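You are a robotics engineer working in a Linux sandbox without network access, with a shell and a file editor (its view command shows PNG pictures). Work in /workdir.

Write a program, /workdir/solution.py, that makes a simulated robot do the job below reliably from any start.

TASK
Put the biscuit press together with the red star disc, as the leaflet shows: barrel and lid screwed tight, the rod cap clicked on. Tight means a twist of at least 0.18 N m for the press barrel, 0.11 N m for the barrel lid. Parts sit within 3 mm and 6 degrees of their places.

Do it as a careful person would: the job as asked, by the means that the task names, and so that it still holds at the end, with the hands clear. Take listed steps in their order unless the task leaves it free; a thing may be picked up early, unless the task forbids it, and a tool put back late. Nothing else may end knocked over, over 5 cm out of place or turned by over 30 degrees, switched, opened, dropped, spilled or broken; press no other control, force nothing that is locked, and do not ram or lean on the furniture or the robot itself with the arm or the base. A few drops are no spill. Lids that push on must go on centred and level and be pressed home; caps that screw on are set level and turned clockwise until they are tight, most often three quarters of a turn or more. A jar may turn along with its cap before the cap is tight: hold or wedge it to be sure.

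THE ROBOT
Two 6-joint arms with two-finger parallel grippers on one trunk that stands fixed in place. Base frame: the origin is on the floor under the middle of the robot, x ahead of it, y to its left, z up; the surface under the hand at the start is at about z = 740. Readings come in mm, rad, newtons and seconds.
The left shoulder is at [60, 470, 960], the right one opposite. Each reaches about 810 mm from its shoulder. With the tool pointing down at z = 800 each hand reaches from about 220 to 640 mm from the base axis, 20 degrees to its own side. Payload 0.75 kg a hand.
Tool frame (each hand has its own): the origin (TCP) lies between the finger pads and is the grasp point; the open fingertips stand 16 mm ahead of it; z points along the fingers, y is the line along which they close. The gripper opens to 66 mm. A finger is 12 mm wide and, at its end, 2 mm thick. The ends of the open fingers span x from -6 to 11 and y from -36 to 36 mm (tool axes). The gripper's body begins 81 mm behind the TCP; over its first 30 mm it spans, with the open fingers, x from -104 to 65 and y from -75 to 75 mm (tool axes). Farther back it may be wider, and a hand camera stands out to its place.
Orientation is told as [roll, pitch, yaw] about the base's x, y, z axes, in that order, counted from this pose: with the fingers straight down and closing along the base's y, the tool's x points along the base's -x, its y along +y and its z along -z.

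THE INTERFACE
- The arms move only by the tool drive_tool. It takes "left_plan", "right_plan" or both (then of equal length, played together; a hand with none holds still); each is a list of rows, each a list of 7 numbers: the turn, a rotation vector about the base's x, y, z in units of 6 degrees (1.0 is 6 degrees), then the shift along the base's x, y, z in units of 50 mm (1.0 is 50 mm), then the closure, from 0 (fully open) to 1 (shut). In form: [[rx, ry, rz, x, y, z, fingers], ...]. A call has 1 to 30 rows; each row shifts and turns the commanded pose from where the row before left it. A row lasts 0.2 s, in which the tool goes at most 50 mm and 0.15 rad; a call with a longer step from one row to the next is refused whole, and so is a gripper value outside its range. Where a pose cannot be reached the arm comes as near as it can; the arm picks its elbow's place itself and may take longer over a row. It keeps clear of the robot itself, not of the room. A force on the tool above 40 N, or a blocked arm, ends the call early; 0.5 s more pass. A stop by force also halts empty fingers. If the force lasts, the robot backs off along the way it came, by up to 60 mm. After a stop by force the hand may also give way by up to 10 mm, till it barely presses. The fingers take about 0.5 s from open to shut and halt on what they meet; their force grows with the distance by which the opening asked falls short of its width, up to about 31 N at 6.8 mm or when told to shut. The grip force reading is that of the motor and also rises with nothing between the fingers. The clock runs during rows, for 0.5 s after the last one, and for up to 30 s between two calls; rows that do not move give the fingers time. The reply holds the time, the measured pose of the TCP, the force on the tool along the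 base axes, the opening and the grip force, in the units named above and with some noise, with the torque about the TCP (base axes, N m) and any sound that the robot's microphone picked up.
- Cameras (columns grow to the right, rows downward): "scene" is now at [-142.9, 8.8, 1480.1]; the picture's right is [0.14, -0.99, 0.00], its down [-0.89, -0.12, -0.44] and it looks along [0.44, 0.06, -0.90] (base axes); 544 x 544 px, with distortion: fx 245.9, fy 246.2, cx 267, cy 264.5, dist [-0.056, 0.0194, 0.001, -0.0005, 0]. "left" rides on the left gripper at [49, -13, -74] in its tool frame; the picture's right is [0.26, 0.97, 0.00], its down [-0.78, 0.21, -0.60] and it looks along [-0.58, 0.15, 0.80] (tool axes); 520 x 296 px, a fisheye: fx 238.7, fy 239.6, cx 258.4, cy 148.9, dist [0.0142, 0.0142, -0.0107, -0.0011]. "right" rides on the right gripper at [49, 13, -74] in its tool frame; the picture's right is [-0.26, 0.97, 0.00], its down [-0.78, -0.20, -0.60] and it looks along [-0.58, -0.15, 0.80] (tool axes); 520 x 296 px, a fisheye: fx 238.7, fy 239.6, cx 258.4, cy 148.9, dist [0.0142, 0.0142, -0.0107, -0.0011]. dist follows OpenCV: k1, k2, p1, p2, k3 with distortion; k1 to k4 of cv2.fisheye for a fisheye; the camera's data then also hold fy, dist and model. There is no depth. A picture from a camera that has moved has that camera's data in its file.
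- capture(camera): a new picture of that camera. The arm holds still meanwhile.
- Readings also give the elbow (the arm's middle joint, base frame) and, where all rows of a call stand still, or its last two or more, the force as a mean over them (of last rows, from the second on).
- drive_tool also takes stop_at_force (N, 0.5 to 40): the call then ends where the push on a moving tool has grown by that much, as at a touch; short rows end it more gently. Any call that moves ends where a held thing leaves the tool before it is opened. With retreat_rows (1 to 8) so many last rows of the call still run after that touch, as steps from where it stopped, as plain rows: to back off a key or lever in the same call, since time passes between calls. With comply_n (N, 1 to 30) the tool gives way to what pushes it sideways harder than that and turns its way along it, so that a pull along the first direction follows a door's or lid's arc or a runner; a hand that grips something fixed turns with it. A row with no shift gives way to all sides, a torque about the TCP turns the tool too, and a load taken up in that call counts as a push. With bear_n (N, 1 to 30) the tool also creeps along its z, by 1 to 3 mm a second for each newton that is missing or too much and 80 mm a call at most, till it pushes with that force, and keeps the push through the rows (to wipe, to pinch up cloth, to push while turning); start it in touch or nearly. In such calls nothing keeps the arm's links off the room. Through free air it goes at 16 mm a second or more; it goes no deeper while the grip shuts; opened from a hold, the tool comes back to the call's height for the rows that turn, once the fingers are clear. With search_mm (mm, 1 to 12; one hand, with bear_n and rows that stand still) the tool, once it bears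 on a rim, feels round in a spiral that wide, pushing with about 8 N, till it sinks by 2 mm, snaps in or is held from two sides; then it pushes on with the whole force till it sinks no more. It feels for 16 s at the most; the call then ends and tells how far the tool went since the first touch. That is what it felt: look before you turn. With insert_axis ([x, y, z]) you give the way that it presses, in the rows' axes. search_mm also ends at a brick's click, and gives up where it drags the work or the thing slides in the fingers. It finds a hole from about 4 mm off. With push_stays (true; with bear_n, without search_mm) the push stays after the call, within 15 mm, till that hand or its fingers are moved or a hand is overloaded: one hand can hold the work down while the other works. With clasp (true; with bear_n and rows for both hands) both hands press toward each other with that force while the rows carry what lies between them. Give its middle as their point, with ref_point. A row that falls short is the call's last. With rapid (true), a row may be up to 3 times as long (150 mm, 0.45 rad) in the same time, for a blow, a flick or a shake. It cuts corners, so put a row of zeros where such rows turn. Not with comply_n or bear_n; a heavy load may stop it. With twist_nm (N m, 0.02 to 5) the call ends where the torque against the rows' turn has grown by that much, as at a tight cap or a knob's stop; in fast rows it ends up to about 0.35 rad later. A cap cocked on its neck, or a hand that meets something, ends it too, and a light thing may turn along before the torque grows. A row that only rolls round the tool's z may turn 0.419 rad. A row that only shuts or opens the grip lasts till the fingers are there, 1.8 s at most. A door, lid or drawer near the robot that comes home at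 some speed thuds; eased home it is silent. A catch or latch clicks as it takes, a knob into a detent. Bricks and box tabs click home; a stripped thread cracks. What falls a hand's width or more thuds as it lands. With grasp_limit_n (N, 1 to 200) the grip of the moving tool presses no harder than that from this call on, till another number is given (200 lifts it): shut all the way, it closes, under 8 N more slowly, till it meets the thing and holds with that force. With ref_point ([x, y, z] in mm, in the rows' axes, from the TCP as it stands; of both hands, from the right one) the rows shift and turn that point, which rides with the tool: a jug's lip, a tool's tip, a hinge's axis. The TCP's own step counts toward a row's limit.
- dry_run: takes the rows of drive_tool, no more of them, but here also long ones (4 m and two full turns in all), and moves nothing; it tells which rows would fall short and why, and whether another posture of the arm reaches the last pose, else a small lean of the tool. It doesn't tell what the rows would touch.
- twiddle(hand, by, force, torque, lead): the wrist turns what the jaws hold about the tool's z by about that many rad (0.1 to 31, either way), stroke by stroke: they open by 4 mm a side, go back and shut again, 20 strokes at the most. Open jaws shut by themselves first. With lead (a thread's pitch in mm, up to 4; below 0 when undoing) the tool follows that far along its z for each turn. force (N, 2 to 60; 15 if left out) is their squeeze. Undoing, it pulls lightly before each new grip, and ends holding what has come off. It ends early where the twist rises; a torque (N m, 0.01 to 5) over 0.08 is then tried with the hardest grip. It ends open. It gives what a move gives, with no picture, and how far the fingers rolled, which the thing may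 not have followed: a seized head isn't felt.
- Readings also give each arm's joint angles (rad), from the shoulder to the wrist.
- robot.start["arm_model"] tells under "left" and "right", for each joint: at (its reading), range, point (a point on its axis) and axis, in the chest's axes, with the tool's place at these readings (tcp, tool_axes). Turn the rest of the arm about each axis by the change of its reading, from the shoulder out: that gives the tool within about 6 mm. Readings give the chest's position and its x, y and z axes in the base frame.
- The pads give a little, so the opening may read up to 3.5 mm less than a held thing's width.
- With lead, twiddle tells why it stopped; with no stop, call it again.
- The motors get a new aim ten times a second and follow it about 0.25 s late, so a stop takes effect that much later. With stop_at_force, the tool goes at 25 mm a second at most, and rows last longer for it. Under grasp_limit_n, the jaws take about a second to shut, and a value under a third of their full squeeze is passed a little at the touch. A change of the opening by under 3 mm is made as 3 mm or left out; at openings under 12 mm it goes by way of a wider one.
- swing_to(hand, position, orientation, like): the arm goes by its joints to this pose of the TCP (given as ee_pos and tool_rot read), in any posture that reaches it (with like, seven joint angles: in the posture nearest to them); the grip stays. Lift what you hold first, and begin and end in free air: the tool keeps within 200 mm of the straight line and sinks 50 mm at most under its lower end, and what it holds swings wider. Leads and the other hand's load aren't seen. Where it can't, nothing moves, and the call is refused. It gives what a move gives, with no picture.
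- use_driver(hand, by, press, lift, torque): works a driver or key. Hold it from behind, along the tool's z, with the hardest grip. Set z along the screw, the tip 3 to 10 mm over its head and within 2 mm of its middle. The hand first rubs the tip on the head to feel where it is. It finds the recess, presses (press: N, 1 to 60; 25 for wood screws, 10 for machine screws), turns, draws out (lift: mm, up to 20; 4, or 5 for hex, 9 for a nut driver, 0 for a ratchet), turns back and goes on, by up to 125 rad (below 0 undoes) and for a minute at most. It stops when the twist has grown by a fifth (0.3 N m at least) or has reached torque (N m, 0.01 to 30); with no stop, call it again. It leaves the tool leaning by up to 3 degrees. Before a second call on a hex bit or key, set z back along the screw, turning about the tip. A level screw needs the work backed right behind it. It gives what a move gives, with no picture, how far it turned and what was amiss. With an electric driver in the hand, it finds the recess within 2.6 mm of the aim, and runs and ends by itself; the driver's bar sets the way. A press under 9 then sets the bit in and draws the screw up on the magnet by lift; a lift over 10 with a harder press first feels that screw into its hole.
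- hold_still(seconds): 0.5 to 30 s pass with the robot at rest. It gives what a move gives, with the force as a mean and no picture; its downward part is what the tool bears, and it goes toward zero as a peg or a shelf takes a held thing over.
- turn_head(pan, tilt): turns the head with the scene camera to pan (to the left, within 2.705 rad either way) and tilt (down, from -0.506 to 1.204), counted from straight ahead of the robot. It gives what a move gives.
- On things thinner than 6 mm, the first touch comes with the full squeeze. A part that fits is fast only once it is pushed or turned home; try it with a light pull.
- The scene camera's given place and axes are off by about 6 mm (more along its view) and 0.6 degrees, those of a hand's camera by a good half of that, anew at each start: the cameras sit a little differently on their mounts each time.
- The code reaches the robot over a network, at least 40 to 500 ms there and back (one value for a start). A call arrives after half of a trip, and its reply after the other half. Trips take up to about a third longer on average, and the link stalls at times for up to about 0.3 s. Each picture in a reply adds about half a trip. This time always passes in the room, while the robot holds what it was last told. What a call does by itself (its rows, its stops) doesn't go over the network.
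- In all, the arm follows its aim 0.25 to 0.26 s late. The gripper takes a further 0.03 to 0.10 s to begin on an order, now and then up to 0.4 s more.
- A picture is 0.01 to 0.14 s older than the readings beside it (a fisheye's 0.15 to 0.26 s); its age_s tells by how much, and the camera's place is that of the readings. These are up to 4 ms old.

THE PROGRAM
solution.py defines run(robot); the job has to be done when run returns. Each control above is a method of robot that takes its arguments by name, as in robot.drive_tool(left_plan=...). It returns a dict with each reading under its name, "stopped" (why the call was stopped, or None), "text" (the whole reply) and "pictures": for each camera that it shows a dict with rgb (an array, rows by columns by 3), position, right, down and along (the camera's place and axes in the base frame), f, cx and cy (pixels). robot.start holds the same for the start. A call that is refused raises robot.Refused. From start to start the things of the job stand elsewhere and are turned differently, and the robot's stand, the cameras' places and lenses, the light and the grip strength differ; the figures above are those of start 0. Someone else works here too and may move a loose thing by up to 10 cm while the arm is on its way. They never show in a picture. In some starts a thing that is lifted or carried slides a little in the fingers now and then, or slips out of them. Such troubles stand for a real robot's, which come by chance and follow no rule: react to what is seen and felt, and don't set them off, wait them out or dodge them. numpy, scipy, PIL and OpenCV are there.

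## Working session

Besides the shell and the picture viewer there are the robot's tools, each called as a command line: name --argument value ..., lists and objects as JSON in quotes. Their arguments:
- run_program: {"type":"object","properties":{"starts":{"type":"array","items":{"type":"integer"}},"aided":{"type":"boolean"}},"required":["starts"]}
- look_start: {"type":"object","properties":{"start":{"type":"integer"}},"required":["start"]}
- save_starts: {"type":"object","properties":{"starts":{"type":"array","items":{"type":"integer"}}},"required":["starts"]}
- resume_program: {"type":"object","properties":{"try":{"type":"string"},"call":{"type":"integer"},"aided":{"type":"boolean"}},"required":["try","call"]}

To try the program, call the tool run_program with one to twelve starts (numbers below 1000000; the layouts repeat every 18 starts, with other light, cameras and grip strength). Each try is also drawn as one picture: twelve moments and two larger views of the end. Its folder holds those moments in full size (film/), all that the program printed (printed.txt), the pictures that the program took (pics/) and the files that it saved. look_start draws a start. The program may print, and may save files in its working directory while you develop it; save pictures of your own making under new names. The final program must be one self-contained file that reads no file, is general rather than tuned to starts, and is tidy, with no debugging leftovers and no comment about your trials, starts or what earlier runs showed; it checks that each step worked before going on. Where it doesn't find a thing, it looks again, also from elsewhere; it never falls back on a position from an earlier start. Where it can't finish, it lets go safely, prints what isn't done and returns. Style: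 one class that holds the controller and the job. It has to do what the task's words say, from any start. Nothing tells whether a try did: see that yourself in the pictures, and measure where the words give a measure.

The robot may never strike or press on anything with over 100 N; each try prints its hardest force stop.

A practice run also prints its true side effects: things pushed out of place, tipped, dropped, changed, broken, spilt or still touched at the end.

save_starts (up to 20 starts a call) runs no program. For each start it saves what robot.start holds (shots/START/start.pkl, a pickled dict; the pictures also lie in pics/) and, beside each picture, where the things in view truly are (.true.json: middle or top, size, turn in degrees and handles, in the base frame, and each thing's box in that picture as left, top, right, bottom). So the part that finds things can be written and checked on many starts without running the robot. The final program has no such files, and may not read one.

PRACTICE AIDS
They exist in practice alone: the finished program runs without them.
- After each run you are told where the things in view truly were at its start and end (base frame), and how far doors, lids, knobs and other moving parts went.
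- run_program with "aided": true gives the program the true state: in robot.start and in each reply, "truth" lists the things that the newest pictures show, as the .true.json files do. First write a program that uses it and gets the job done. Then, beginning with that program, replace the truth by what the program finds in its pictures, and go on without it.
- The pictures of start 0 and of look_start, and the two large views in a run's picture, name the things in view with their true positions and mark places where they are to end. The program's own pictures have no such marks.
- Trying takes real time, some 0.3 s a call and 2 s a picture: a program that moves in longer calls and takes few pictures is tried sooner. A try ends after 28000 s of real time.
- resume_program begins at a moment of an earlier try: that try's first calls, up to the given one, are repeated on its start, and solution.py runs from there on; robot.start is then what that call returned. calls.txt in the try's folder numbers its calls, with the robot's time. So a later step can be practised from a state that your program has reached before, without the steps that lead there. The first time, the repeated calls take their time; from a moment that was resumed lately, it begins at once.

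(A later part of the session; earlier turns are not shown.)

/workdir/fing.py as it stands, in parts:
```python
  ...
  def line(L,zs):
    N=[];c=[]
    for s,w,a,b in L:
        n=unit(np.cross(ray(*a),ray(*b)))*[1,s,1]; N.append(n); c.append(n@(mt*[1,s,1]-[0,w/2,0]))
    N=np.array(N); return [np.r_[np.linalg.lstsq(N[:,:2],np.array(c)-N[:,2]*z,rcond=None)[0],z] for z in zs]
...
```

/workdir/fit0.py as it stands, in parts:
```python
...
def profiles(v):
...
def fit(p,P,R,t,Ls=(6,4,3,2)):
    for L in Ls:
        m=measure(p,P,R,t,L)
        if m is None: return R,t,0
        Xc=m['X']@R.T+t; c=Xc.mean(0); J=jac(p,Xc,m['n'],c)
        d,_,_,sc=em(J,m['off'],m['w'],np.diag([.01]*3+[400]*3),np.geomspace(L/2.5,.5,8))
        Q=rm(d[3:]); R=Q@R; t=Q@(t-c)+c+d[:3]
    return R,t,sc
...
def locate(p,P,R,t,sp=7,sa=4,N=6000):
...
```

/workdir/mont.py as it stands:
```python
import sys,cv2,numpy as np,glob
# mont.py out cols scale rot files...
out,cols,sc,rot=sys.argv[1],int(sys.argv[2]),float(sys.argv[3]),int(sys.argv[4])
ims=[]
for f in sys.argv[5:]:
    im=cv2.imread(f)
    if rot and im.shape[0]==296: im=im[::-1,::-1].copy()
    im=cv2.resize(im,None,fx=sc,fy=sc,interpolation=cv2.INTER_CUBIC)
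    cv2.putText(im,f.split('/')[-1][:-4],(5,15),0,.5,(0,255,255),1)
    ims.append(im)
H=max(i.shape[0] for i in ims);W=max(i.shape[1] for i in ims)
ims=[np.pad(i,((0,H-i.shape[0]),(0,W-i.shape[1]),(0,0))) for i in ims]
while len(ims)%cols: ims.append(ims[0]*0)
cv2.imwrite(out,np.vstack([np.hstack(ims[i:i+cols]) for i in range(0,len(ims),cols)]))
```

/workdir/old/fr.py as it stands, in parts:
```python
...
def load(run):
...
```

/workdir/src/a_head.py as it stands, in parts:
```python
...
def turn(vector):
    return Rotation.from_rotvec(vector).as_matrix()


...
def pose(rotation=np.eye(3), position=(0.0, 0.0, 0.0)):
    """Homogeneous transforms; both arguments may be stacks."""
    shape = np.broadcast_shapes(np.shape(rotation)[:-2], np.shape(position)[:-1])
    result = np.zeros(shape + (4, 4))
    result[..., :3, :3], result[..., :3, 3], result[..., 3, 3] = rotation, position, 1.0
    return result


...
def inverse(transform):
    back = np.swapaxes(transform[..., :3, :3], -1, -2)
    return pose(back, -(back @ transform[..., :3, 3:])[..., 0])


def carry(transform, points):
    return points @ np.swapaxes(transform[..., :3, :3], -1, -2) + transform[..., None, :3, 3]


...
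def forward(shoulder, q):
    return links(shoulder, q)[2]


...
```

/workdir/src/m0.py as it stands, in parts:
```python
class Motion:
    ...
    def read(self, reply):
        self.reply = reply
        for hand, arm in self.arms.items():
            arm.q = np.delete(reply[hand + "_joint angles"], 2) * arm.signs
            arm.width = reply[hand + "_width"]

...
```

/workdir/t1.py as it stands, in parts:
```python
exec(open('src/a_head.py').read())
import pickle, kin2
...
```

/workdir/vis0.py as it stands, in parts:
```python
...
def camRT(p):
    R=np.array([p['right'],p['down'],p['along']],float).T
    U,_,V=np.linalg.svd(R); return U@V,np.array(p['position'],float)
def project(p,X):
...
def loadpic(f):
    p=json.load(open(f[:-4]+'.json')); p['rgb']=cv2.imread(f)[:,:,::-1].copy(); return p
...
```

```bash
cd /workdir; cat old/fr.py; cp old/fr.py .; python3 fr.py | head -60; rm fr.py; ls runs/007_start0/pics | head -30; python3 mont.py v/a.png 3 1.2 1 $(ls runs/007_start0/pics/*_left.png | sed -n 2,11p)
```

```text
from kin2 import *
import sys
np.set_printoptions(precision=1)
def load(run):
    am,out=pickle.load(open(f'runs/{run}/out.pkl','rb')); D={}
    for h in('left','right'):
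        a=Arm(am[h]); rows=[]
        for tag,cmd,r in out:
            q=np.delete(r[h+'_joint angles'],2); qm=a.ik(np.array(r[h+'_ee_pos']),rpy(*r[h+'_tool_rot']),q); qc=a.ik(*cmd[h],qm)
            tau=a.jac(qm).T@np.r_[np.array(r[h+'_ft_force'])/1000,r[h+'_ft_torque']]
            rows.append((tag,r['time'],qc,qm,q,tau,a.grav(qm)))
        D[h]=rows
    return D
if __name__=='__main__':
    D=load('006_start2')['right'][32:]; q0=D[0][2]
    for tag,t,qc,qm,q,tau,g in D: print(tag,t,'%.0f'%((qc-q0)[0]*1e3),'e',(qc-qm)*1e3,'enc',(q-qm)*1e3,'tau',tau*10)
    for run in('006_start2','006_start4','006_start10'):
      for h,D in load(run).items():
        for o in(0,32):
            d=D[o:o+32]; e=[(x[2]-x[3])*1e3 for x in d]
            print(run[4:],h[0],'g',d[0][6][1:3],'up',e[1],e[5],'dn',np.mean(e[22:26],0),e[28])
go 48.6 0 e [ -0.6  22.8 -27.6   1.8   2.3   0.6] enc [ 1.   0.8 -1.6 -1.1  0.1 -0.6] tau [-3.5 10.  16.6 -1.1  7.5  0.5]
a 50.0 40 e [ -0.4  25.5 -30.9   5.2  16.    0.5] enc [-0.7  0.5  0.  -0.6 -0.1 -0.8] tau [ 1.8  3.5 16.4  0.2  9.6 -0.1]
hold 51.0 40 e [ -0.8  21.8 -25.3   4.4  11.3   0.3] enc [ 0.8 -0.1  1.7 -1.4 -1.8 -0.9] tau [ 0.3  1.9 10.6  0.1  6.  -0. ]
hold 52.0 40 e [ -0.6  22.7 -25.9   3.3  12.8   0.9] enc [ 1.   0.7  0.1 -2.5 -0.3 -0.3] tau [-1.6  0.3 12.1 -1.   8.  -0.1]
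hold 52.9 40 e [ -1.6  22.2 -24.7   5.7  12.3  -1.1] enc [ 0.   0.2  1.2 -0.1 -0.9 -2.3] tau [-3.6 -1.3  7.6 -1.6  5.5 -0. ]
hold 57.9 40 e [ -1.7  19.8 -20.    5.8   9.9  -1.3] enc [-0.1 -0.2  2.  -0.1 -1.2 -2.5] tau [-2.   3.3  8.2 -0.9  4.1  0.3]
dn 58.8 36 e [ -4.5  15.3 -15.8   1.8   6.3  -4.1] enc [-0.9 -0.7  0.1 -0.  -0.9 -1.3] tau [-2.2 -5.1  3.5 -0.8  4.1  0.1]
dn 59.8 32 e [ -4.8  12.5 -13.1   0.3   2.4  -7.4] enc [-0.2  0.5 -1.2  0.5  1.3 -0.6] tau [-1.3  3.1  7.4 -0.6  3.3 -0. ]
dn 60.7 28 e [ -5.7   7.8  -8.5   2.5   2.8 -10.9] enc [-1.1 -0.1 -0.6  1.6  0.6 -1.1] tau [-0.8 -2.  -5.3 -0.  -2.5  0.2]
dn 61.8 24 e [-5.7  3.5 -6.   2.1  1.1 -6.4] enc [-0.1 -0.5 -0.1  0.3 -1.   0.4] tau [-2.8 -1.6 -6.4 -0.6 -3.2  0. ]
dn 62.7 20 e [-4.6 -0.4 -3.6  3.2 -1.3 -4.3] enc [ 1.1 -0.4  0.4 -0.6 -1.4  0.4] tau [ -1.4  -4.8 -10.3  -0.4  -4.5   0.1]
dn 63.7 16 e [-4.  -4.7 -6.5  0.2  2.4 -6.1] enc [ 0.6 -0.7  0.4 -0.7 -1.7 -0.3] tau [ -0.6  -2.6 -10.5   0.   -5.9   0.1]
dn 64.6 12 e [-3.2 -8.6 -4.9 -3.7  0.6 -5.3] enc [ 0.4 -0.6  1.1 -0.5 -1.5 -0.5] tau [  1.4  -0.7 -10.6   1.1  -6.7   0.3]
dn 65.6 8 e [ -4.9 -11.8  -4.7   1.4  -0.2  -3.9] enc [ 0.7  0.2  1.2 -0.4 -2.3 -0.1] tau [  0.2  -4.4 -14.    0.6  -7.7   0.2]
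dn 66.5 4 e [ -3.3 -15.7  -1.3  -2.4  -3.8  -2.4] enc [-0.7  0.3  0.7 -0.3 -1.9 -1.6] tau [ 1.6  2.6 -6.6  0.8 -5.7  0.2]
dn 67.5 -0 e [ -2.8 -18.8  -5.5  -3.8   3.3  -3. ] enc [ 0.8 -0.8 -0.5 -1.6 -0.8 -0.2] tau [ 1.1  0.8 -8.3  0.7 -6.2  0.2]
dn 68.5 -4 e [ -3.5 -22.5  -4.7  -4.    0.7  -5.4] enc [ 0.1 -0.4  1.2 -0.9 -1.4 -0.6] tau [ -1.7   5.2 -13.2  -0.5 -11.1   0.3]
dn 69.5 -8 e [ -6.  -20.5  -6.7   2.7   0.3  -5.8] enc [-0.4  0.6 -1.7 -0.1  1.2  0. ] tau [ -0.9  -1.  -12.7   0.1  -8.1   0.2]
dn 70.5 -12 e [ -3.1 -22.3  -5.4   0.2   2.6  -3.5] enc [-0.4  0.7 -0.5  1.4  0.5 -0.7] tau [ -2.1  -4.4 -12.9  -0.9  -6.8   0.2]
dn 71.4 -16 e [ -1.6 -21.8  -5.3   1.    0.7  -4.2] enc [ 0.1  0.2 -1.4 -0.9  0.6  0.6] tau [ -1.9   5.1 -10.4  -0.7  -9.2   0.1]
dn 72.3 -20 e [ -4.1 -25.7  -0.8   2.5  -4.3  -9.3] enc [-0.4  0.3  1.2  0.7 -2.4 -0.5] tau [ -4.7   1.6 -11.2  -2.   -8.2   0.1]
dn 73.3 -24 e [ -1.9 -24.3  -2.   -2.2  -1.5   2.2] enc [-1.3 -1.3  0.9 -0.1 -0.6  1. ] tau [ -0.1  -2.  -15.   -0.8  -9.   -0.4]
dn 74.2 -28 e [ -5.5 -22.5  -5.9   4.4   0.6  -4.4] enc [-0.9 -0.5  0.   0.5 -1.5  0.4] tau [  0.9  -2.2 -14.3   0.4  -8.4  -0.1]
dn 75.3 -32 e [ -2.7 -18.4 -10.6  -0.3   5.4   0.7] enc [ 0.9  0.7 -1.7 -0.1  0.3  2.4] tau [  0.2  -3.9 -17.5  -0.3 -10.1   0.2]
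dn 76.3 -36 e [ -3.5 -21.7  -7.   -3.4   1.7  -2.6] enc [ 1.1  1.3 -0.  -1.2  0.6 -0.8] tau [  4.3   1.8 -11.4   1.7  -8.6   0.2]
dn 77.2 -40 e [ -6.4 -21.1  -6.    3.1   0.3  -5.3] enc [ 0.3 -0.1  0.9  0.3 -0.8  0.5] tau [  3.9   0.2 -12.    1.8  -8.    0.4]
hold 78.1 -40 e [ -6.  -21.   -6.1   3.1   0.4  -5. ] enc [ 0.6 -1.   0.8  0.3 -0.7  0.8] tau [  6.   -1.9 -12.    2.3  -6.9   0.2]
hold 79.1 -40 e [ -5.8 -20.4  -6.8   3.1   0.4  -4.8] enc [ 0.8 -0.3  0.1  0.3 -0.7  1. ] tau [-2.3  2.4 -8.8 -1.  -6.8 -0.2]
hold 84.1 -40 e [ -5.5 -17.4 -10.7   2.8   3.4  -6.4] enc [-0.9  0.7 -0.7 -0.   1.3 -0.6] tau [ -1.3   0.9 -10.5  -0.4  -7.6  -0.1]
b 85.0 -0 e [  2.2  23.6 -31.6   5.5  17.    1.8] enc [-0.2  1.7 -0.7  1.6  0.9 -0.4] tau [-0.1  4.1 11.  -0.7  5.3 -0.4]
hold 86.0 -0 e [  1.8  22.4 -29.2   3.6  14.8   2.2] enc [-0.6  0.4 -0.2 -0.3  0.6  0. ] tau [-0.5  2.5 11.  -0.5  6.2 -0.3]
hold 91.0 -0 e [  0.7  21.6 -25.7   4.3  14.8   0.9] enc [ 0.4  1.6  0.2  0.4  0.7 -1.3] tau [ 1.9  0.8  7.1  0.3  4.2 -0.4]
start2 l g [3.9 3.6] up [ 6.3 23.5 -9.9 -0.7 -5.8  9.2] [ 5.  20.6 -4.1 -1.5 -8.2 10.1] dn [  6.   -6.2  10.2 -14.7 -14.8  11.5] [  4.3  -0.9   6.  -10.4 -10.4  13.4]
start2 l g [7.  3.5] up [  3.9  18.7 -25.3   0.4  12.4   2.6] [  2.5  17.8 -21.9  -1.5  12.4   2.9] dn [ -1.1 -20.1  -4.4  -8.5  -0.6   1. ] [ -0.6 -19.1  -5.   -6.8  -3.    3.1]
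start2 r g [3.6 3.7] up [  4.8  28.2 -16.    1.8   2.7   2.6] [ 1.9 22.  -8.7 -0.9 -1.5  1.3] dn [  0.5  -6.6   9.3  -8.8 -12.4   2.2] [ 5.1 -4.2  4.1 -8.8 -9.3  6.6]
start2 r g [7.  3.5] up [ -0.4  25.5 -30.9   5.2  16.    0.5] [ -1.7  19.8 -20.    5.8   9.9  -1.3] dn [ -4.5 -20.9  -7.4   0.9   2.   -2.9] [ -5.5 -17.4 -10.7   2.8   3.4  -6.4]
start4 l g [3.9 3.6] up [  5.1  27.2 -13.8  -3.5   2.8   7. ] [ 2.1 25.5 -9.1 -3.1  2.   4.7] dn [  3.9  -0.5   5.  -10.6 -10.3   9.4] [ 2.2  1.1  1.  -4.9 -7.1  8.1]
start4 l g [7.  3.5] up [  3.1  24.3 -29.3   3.6  18.8   2.5] [  1.9  19.8 -20.2   3.2  11.6   3.3] dn [ -2.6 -18.2  -5.1  -4.2   2.3  -0.4] [ -4.3 -17.   -4.5  -0.3   1.5  -3.5]
start4 r g [3.6 3.7] up [ 6.4 21.6 -3.3  5.4 -7.7 10. ] [  4.   17.4   3.1   0.8 -10.1   3.7] dn [  2.   -3.8  13.5  -7.5 -16.9   2.4] [ 0.8  1.   5.9 -3.3 -9.1  1.7]
start4 r g [7.  3.5] up [  0.9  18.  -18.3  13.9   5.2  -5. ] [ -1.7  14.7 -13.1  13.2   4.2  -8.4] dn [ -5.1 -19.6  -4.4   3.1   1.1  -5.6] [ -3.3 -16.2  -5.5   1.7  -3.5  -5.5]
start10 l g [4.  3.6] up [ 5.4 21.5 -7.2 -2.2 -6.8 10.7] [ 4.9 18.1 -1.7 -3.9 -7.5  9.6] dn [  4.8  -8.8   9.9 -13.2 -17.8   9.4] [  7.5  -8.2   9.  -14.1 -19.3  11. ]
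start10 l g [7.  3.5] up [  3.3  21.2 -26.1   2.5  13.2   3.1] [  1.7  18.8 -21.6   2.6  11.1   3.5] dn [ -0.8 -21.9  -7.5  -7.    4.7   2.2] [ -1.  -19.7  -4.8  -5.   -1.4   1.9]
start10 r g [3.6 3.7] up [ 2.8 19.7 -9.2  1.  -2.8  3.8] [ 1.  17.9 -2.5  0.7 -4.8  1.9] dn [  3.8  -5.8  14.6  -9.5 -15.4   5.4] [  6.8  -4.4  11.5 -11.5 -14.9   8.3]
start10 r g [7.  3.5] up [  0.1  20.5 -26.7   5.4  12.5  -2.1] [ -2.   17.5 -21.3   4.2  11.9  -4.8] dn [ -0.9 -15.9  -8.9  -1.4   4.2  -0.2] [  0.1 -12.7 -10.8  -2.7   4.2  -1. ]
000_left.json
000_left.png
000_right.json
000_right.png
000_scene.json
000_scene.png
010_left.json
010_left.png
013_left.json
013_left.png
015_left.json
015_left.png
018_left.json
018_left.png
020_left.json
020_left.png
023_left.json
023_left.png
025_left.json
025_left.png
028_left.json
028_left.png
029_scene.json
029_scene.png
033_left.json
033_left.png
036_left.json
036_left.png
043_scene.json
043_scene.png
```

View /workdir/v/a.png

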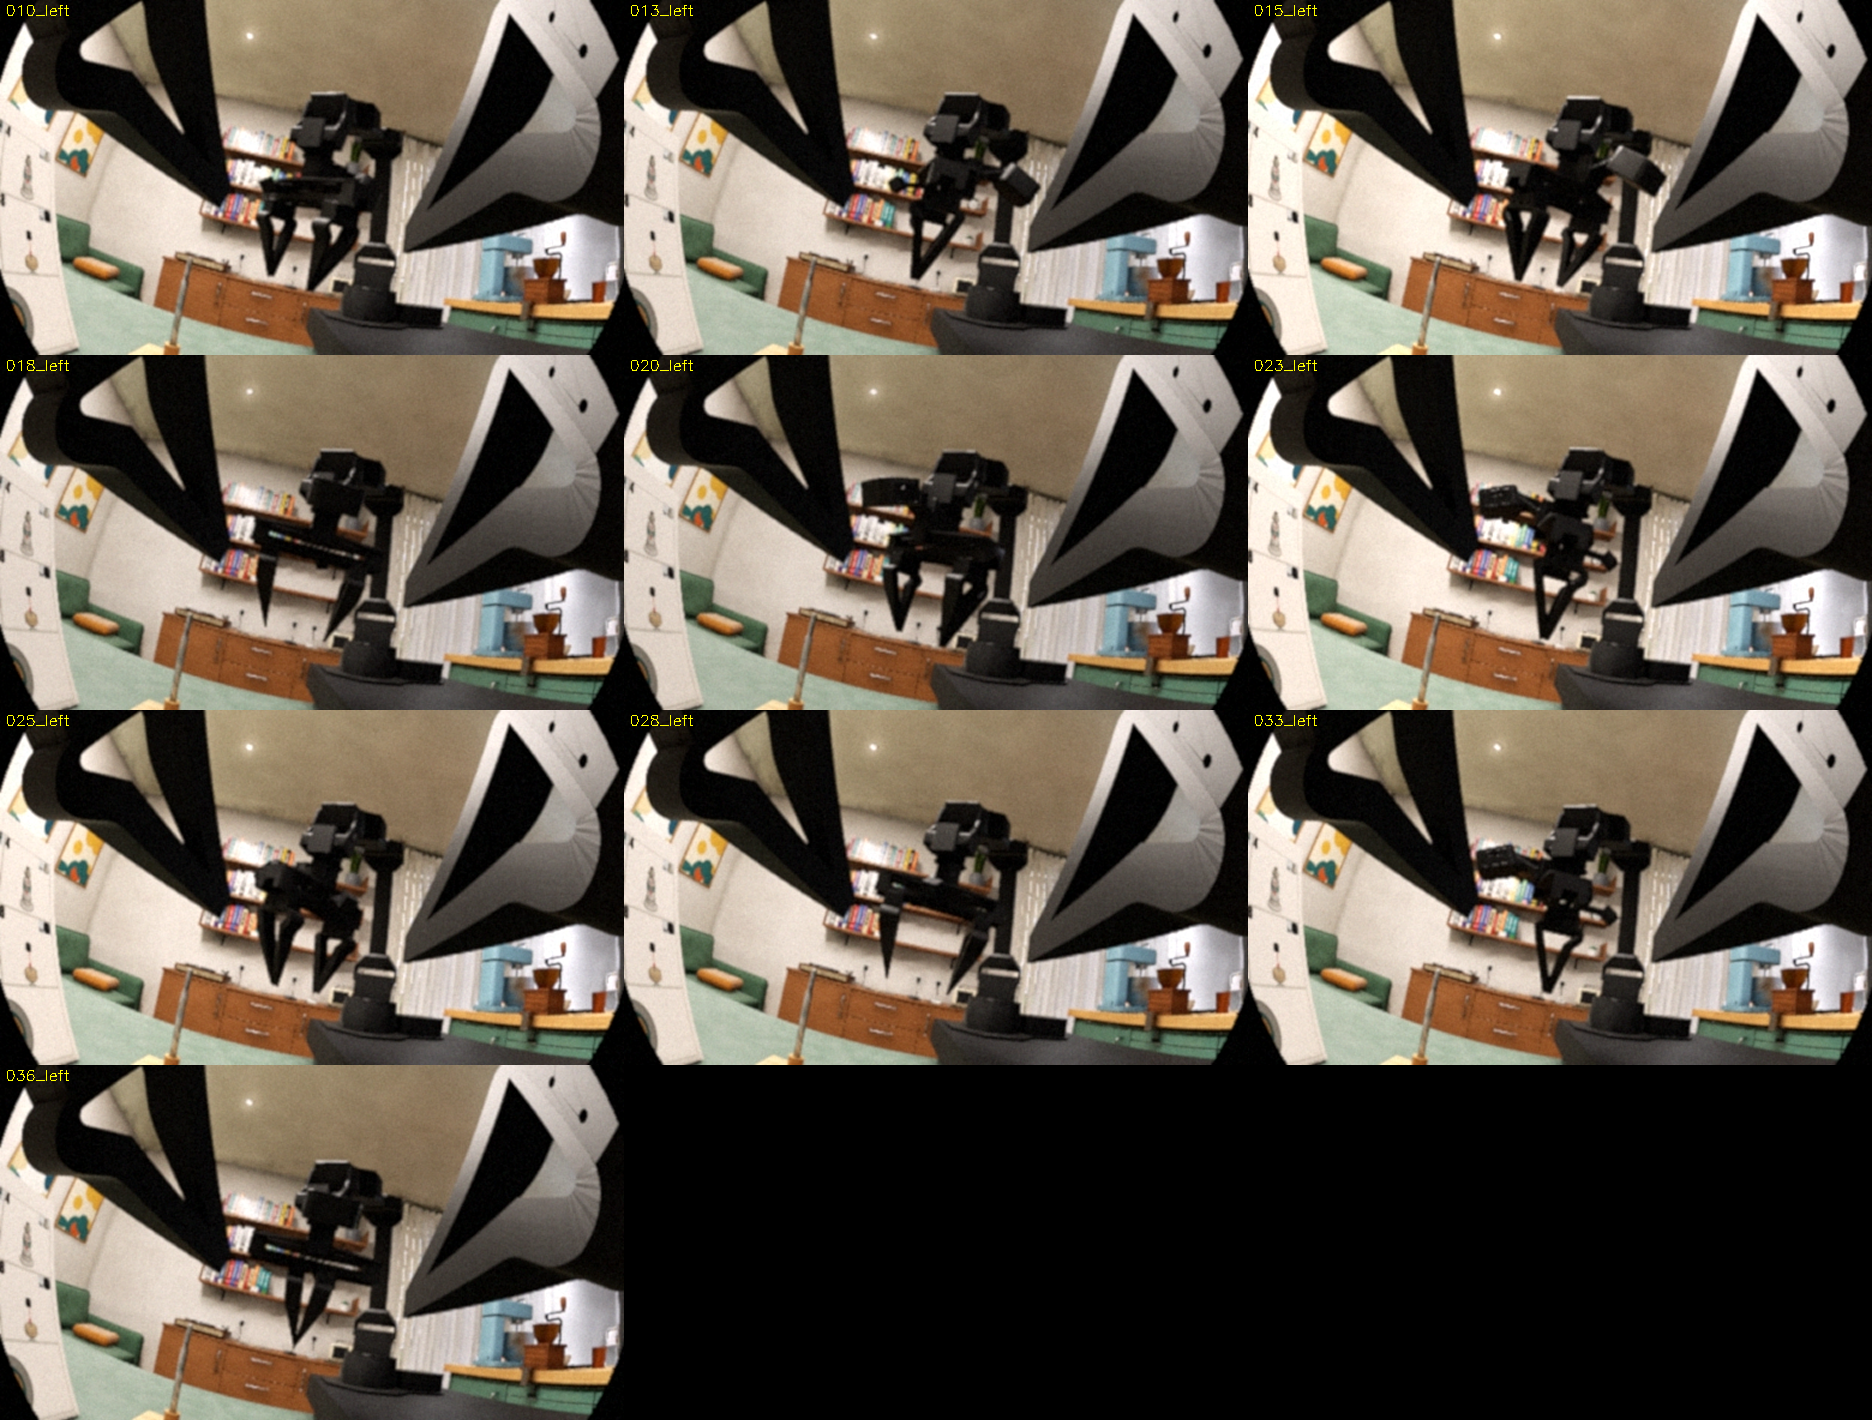

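```bash
cd /workdir; cat > t2.py <<'E'
exec(open('src/a_head.py').read())
import pickle
from vis0 import project,camRT
L=[e for e in pickle.load(open('runs/007_start0/log.pkl','rb')) if e['tag']=='shape' and e['cam']=='left']
ims=[]
for i,ax in ((1,0),(6,0),(8,0),(3,1),(7,1),(9,1)):
    e=L[i]; T=forward(np.array([60,-470,960.]),e['q']['right']); R,t=camRT(e['pic']); k=2
    u,v=np.meshgrid(np.arange(-150,150,1/k),np.arange(-260,50,1/k)); X=np.zeros(u.shape+(3,)); X[...,ax]=u; X[...,2]=v
    print(carry(inverse(T),t[None]).round())
    m=project(e['pic'],(carry(T,X.reshape(-1,3))-t)@R).reshape(u.shape+(2,)).astype(np.float32)
    im=cv2.remap(e['pic']['rgb'],m[...,0],m[...,1],cv2.INTER_CUBIC)[:,:,::-1]; im=(255*(im/255.)**.55).astype(np.uint8).copy()
    for a in range(-150,150,50): cv2.line(im,((a+150)*k,0),((a+150)*k,620),(0,255,255),1); cv2.putText(im,str(a),((a+150)*k,12),0,.45,(0,0,255))
    for a in range(-250,50,50): cv2.line(im,(0,(a+260)*k),(600,(a+260)*k),(0,255,255),1); cv2.putText(im,str(a),(0,(a+260)*k),0,.45,(0,0,255))
    ims.append(im)
cv2.imwrite('v/a.png',np.vstack([np.hstack(ims[:3]),np.hstack(ims[3:])]))
E
python3 t2.py
```

```text
[[  30. -324.    3.]]
[[207. 249.   1.]]
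[[-34. 324.  -1.]]
[[-326.  -33.   -3.]]
[[322.  31.   2.]]
[[-326.  -32.   -4.]]
```

View /workdir/v/a.png

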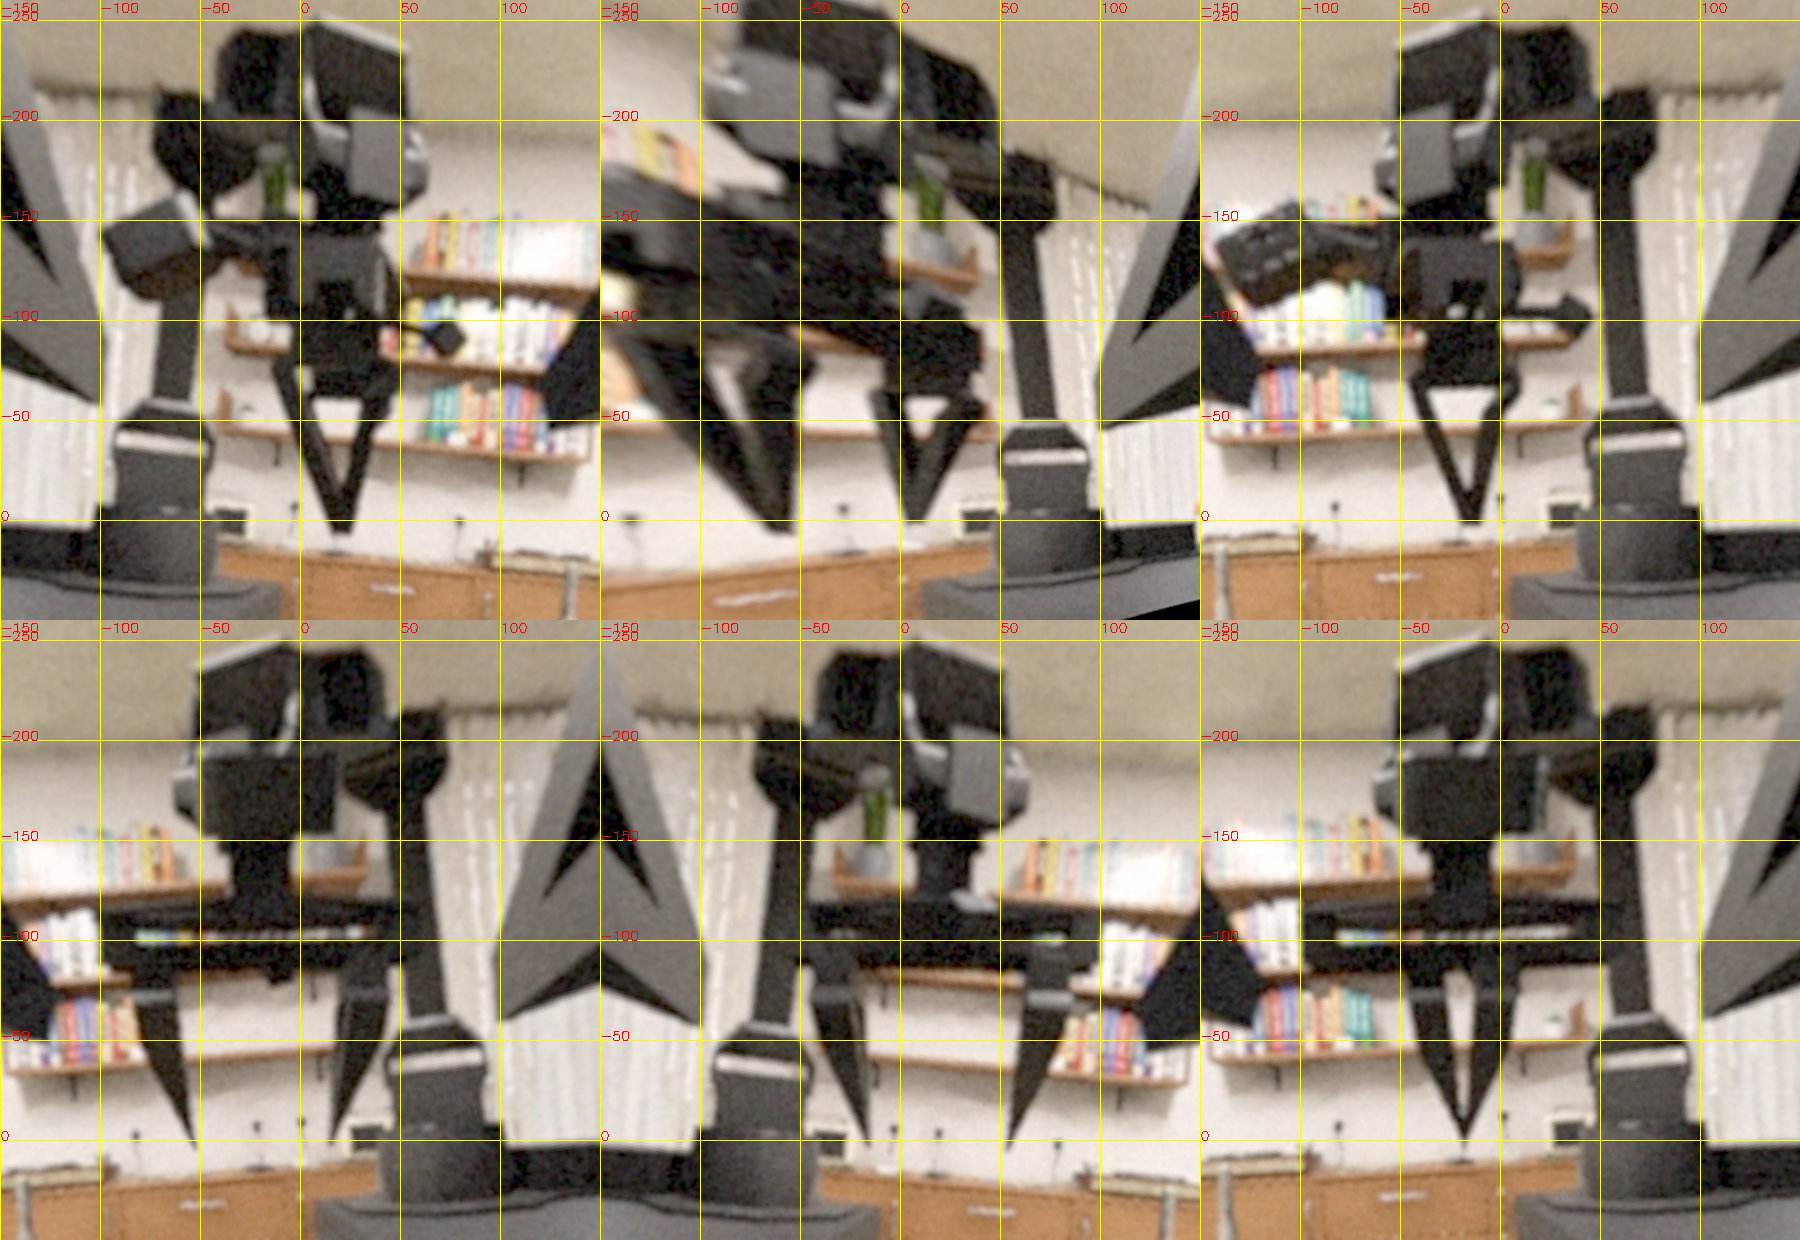

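```bash
cd /workdir; cat > t3.py <<'E'
from fit0 import *
exec(open('src/a_head.py').read())
np.set_printoptions(precision=2,suppress=True,linewidth=200)
L=[e for e in pickle.load(open('runs/007_start0/log.pkl','rb')) if e['tag'].startswith('b')]
P=profiles(V)['ring']; sh=np.array([60,470,960.])
R,t=camRT(L[0]['pic']); Ro,to,sc=locate(L[0]['pic'],P,R.T,R.T@(np.array([360,102,740.])-t)); print(sc)
W=pose(R,t)@pose(Ro,to)
for e in L:
    p=e['pic']; R,t=camRT(p); T=inverse(pose(R,t))@W
    Ro,to,sc=fit(p,P,T[:3,:3],T[:3,3]); M=pose(R,t)@pose(Ro,to)
    c=M@[0,0,30,1]-W@[0,0,30,1]; az=e['q']['left'][0]; Rz=turn([0,0,az])
    print(e['tag'],(1e3*(e['q']['left']-L[0]['q']['left'])).round(),'rad/tan/z',Rz.T@c[:3],'tilt',1e3*Rz.T@np.cross(W[:3,2],M[:3,2]),round(sc,2))
E
python3 t3.py
```

```text
0.6163232185887594
b0 [0. 0. 0. 0. 0. 0.] rad/tan/z [ 0. -0.  0.] tilt [-0.04  0.22 -0.01] 0.62
b0 [11.  0.  2.  0.  0.  0.] rad/tan/z [0.34 0.   0.04] tilt [ 1.29 -0.07 -0.01] 0.62
b0 [25.  0.  0.  0.  0.  0.] rad/tan/z [ 0.8  -0.07  0.28] tilt [-2.88 -2.07  0.08] 0.6
b0 [14. -2.  2.  1.  0.  0.] rad/tan/z [0.32 0.04 0.04] tilt [ 0.59 -1.6   0.04] 0.61
b0 [ 0. -2.  2.  1. -1.  0.] rad/tan/z [-0.3   0.07 -0.07] tilt [ 1.59  0.19 -0.02] 0.62
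b0 [-14.  -4.   4.   1.  -1.  -4.] rad/tan/z [-0.74  0.15 -0.03] tilt [ 3.2  -0.91 -0.01] 0.62
b0 [ 0. -4.  2.  1.  0.  0.] rad/tan/z [-0.11 -0.   -0.05] tilt [ 0.84 -0.76  0.01] 0.6
b1 [ 2. 15.  2.  1.  2.  5.] rad/tan/z [ 0.45  0.66 -0.07] tilt [ 1.28  0.78 -0.03] 0.6
b1 [ 2. 19.  2. -2.  6.  5.] rad/tan/z [ 0.36  0.65 -0.  ] tilt [ 1.37 -1.07  0.01] 0.62
b1 [ 4. 13.  0.  0.  6. -2.] rad/tan/z [ 0.22  0.39 -0.09] tilt [ 0.72 -0.09 -0.  ] 0.61
b1 [ 4. -2.  0. -2.  4.  3.] rad/tan/z [ 0.11 -0.05 -0.03] tilt [ 1.04 -1.18  0.02] 0.6
b1 [ 6. -9. -1. -4.  4.  7.] rad/tan/z [-0.15 -0.19 -0.16] tilt [ 1.44 -1.98  0.04] 0.62
b1 [ 6. -4. -1. -7.  2.  5.] rad/tan/z [ 0.07 -0.04 -0.11] tilt [ 1.22 -1.89  0.04] 0.61
b2 [ 6. -4. 16. -9.  4.  5.] rad/tan/z [0.01 0.67 0.03] tilt [ 1.72 -2.19  0.04] 0.62
b2 [  7.  -4.  23. -12.   4.   3.] rad/tan/z [0.17 0.58 0.19] tilt [ 1.47 -1.06  0.01] 0.61
b2 [  9.  -4.   7. -14.   4.   3.] rad/tan/z [0.1  0.24 0.25] tilt [ 1.59 -2.52  0.05] 0.61
b2 [ 11.  -4.  -3. -18.   4.   2.] rad/tan/z [ 0.07 -0.04  0.31] tilt [ 0.16 -0.25  0.  ] 0.61
b2 [ 13.  -4. -15. -14.   4.  -4.] rad/tan/z [ 0.11 -0.56  0.41] tilt [-0.1 -0.   0. ] 0.61
b2 [ 13.  -4.   9. -14.   6.  -4.] rad/tan/z [0.3  0.22 0.02] tilt [ 2.25 -3.09  0.06] 0.61
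b3 [13. -6.  9. 10.  4. -4.] rad/tan/z [ 0.49  0.13 -0.03] tilt [ 1.16 -2.74  0.06] 0.62
b3 [14. -6.  7. 22.  4.  0.] rad/tan/z [0.64 0.11 0.16] tilt [-0.81 -4.18  0.11] 0.61
b3 [14. -6.  6. 17.  6. -4.] rad/tan/z [0.77 0.19 0.16] tilt [-0.75 -3.14  0.09] 0.61
b3 [16. -6.  6.  0.  4. -4.] rad/tan/z [0.3  0.01 0.29] tilt [-1.34 -2.72  0.08] 0.62
b3 [ 20.  -6.   6. -21.   4.   2.] rad/tan/z [ 0.33 -0.15  0.24] tilt [ 0.26 -2.58  0.06] 0.61
b3 [20. -6.  4.  3.  4.  0.] rad/tan/z [ 0.57 -0.02  0.18] tilt [-2.25 -2.81  0.09] 0.61
b4 [20. -6.  4.  5. 16.  0.] rad/tan/z [0.63 0.11 0.33] tilt [-1.13 -4.47  0.13] 0.61
b4 [20. -6.  4.  5. 21.  0.] rad/tan/z [0.51 0.31 0.49] tilt [-0.99 -5.36  0.15] 0.62
b4 [20. -6.  4.  8.  7. -4.] rad/tan/z [0.52 0.3  0.23] tilt [-1.25 -2.19  0.07] 0.63
b4 [20. -6.  4.  7.  2. -2.] rad/tan/z [ 0.51 -0.2   0.13] tilt [-2.89 -2.13  0.08] 0.61
b4 [20. -7.  2. 10. -8. -5.] rad/tan/z [ 0.61 -0.32  0.28] tilt [-1.6  -3.69  0.11] 0.62
b4 [20. -7.  2. 10.  0. -2.] rad/tan/z [ 0.86 -0.02  0.3 ] tilt [-0.14 -4.14  0.11] 0.62
b5 [20. -7.  2. 10.  0. 12.] rad/tan/z [ 0.71 -0.13  0.3 ] tilt [-2.34 -3.4   0.11] 0.62
b5 [20. -7.  0. 10.  0. 19.] rad/tan/z [ 0.53 -0.11  0.02] tilt [-1.85 -3.5   0.11] 0.61
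b5 [20. -7.  0. 10.  0. 19.] rad/tan/z [ 0.58 -0.16 -0.01] tilt [-2.6  -3.92  0.13] 0.61
b5 [20. -7. -1. 10.  0.  2.] rad/tan/z [ 0.73 -0.33  0.09] tilt [-1.5  -3.02  0.09] 0.62
b5 [ 20.  -7.  -1.  10.  -1. -14.] rad/tan/z [ 0.4  -0.4   0.39] tilt [-0.17 -3.7   0.1 ] 0.62
b5 [20. -7. -1. 10. -1.  0.] rad/tan/z [ 0.49 -0.17  0.26] tilt [-1.79 -3.61  0.11] 0.62
```

```bash
cd /workdir; cat > t4.py <<'E'
from vis0 import *
ims=[]
for s in range(18):
    p=loadpic(f'shots/{s}/pics/000_scene.png'); R,t=camRT(p); k=2.5
    y,x=np.meshgrid(np.arange(560,-560,-k),np.arange(900,100,-k)); X=np.stack([x,y,0*x+740],-1)
    m=project(p,(X-t)@R).astype(np.float32); im=cv2.remap(p['rgb'],m[...,0],m[...,1],cv2.INTER_CUBIC)[:,:,::-1].copy()
    for a in (200,300,400): cv2.line(im,(0,int((900-a)/k)),(40,int((900-a)/k)),(0,255,255),1)
    for sy in (470,-470): cv2.circle(im,(int((560-sy)/k),int((900-60)/k)),int(565/k),(255,0,255),1)
    cv2.putText(im,str(s),(5,20),0,.7,(0,0,255),2); ims.append(im)
ims+=[ims[0]*0]*2
cv2.imwrite('v/a.png',np.vstack([np.hstack(ims[i:i+4]) for i in range(0,20,4)]))
E
python3 t4.py
```

```text
(no output)
```

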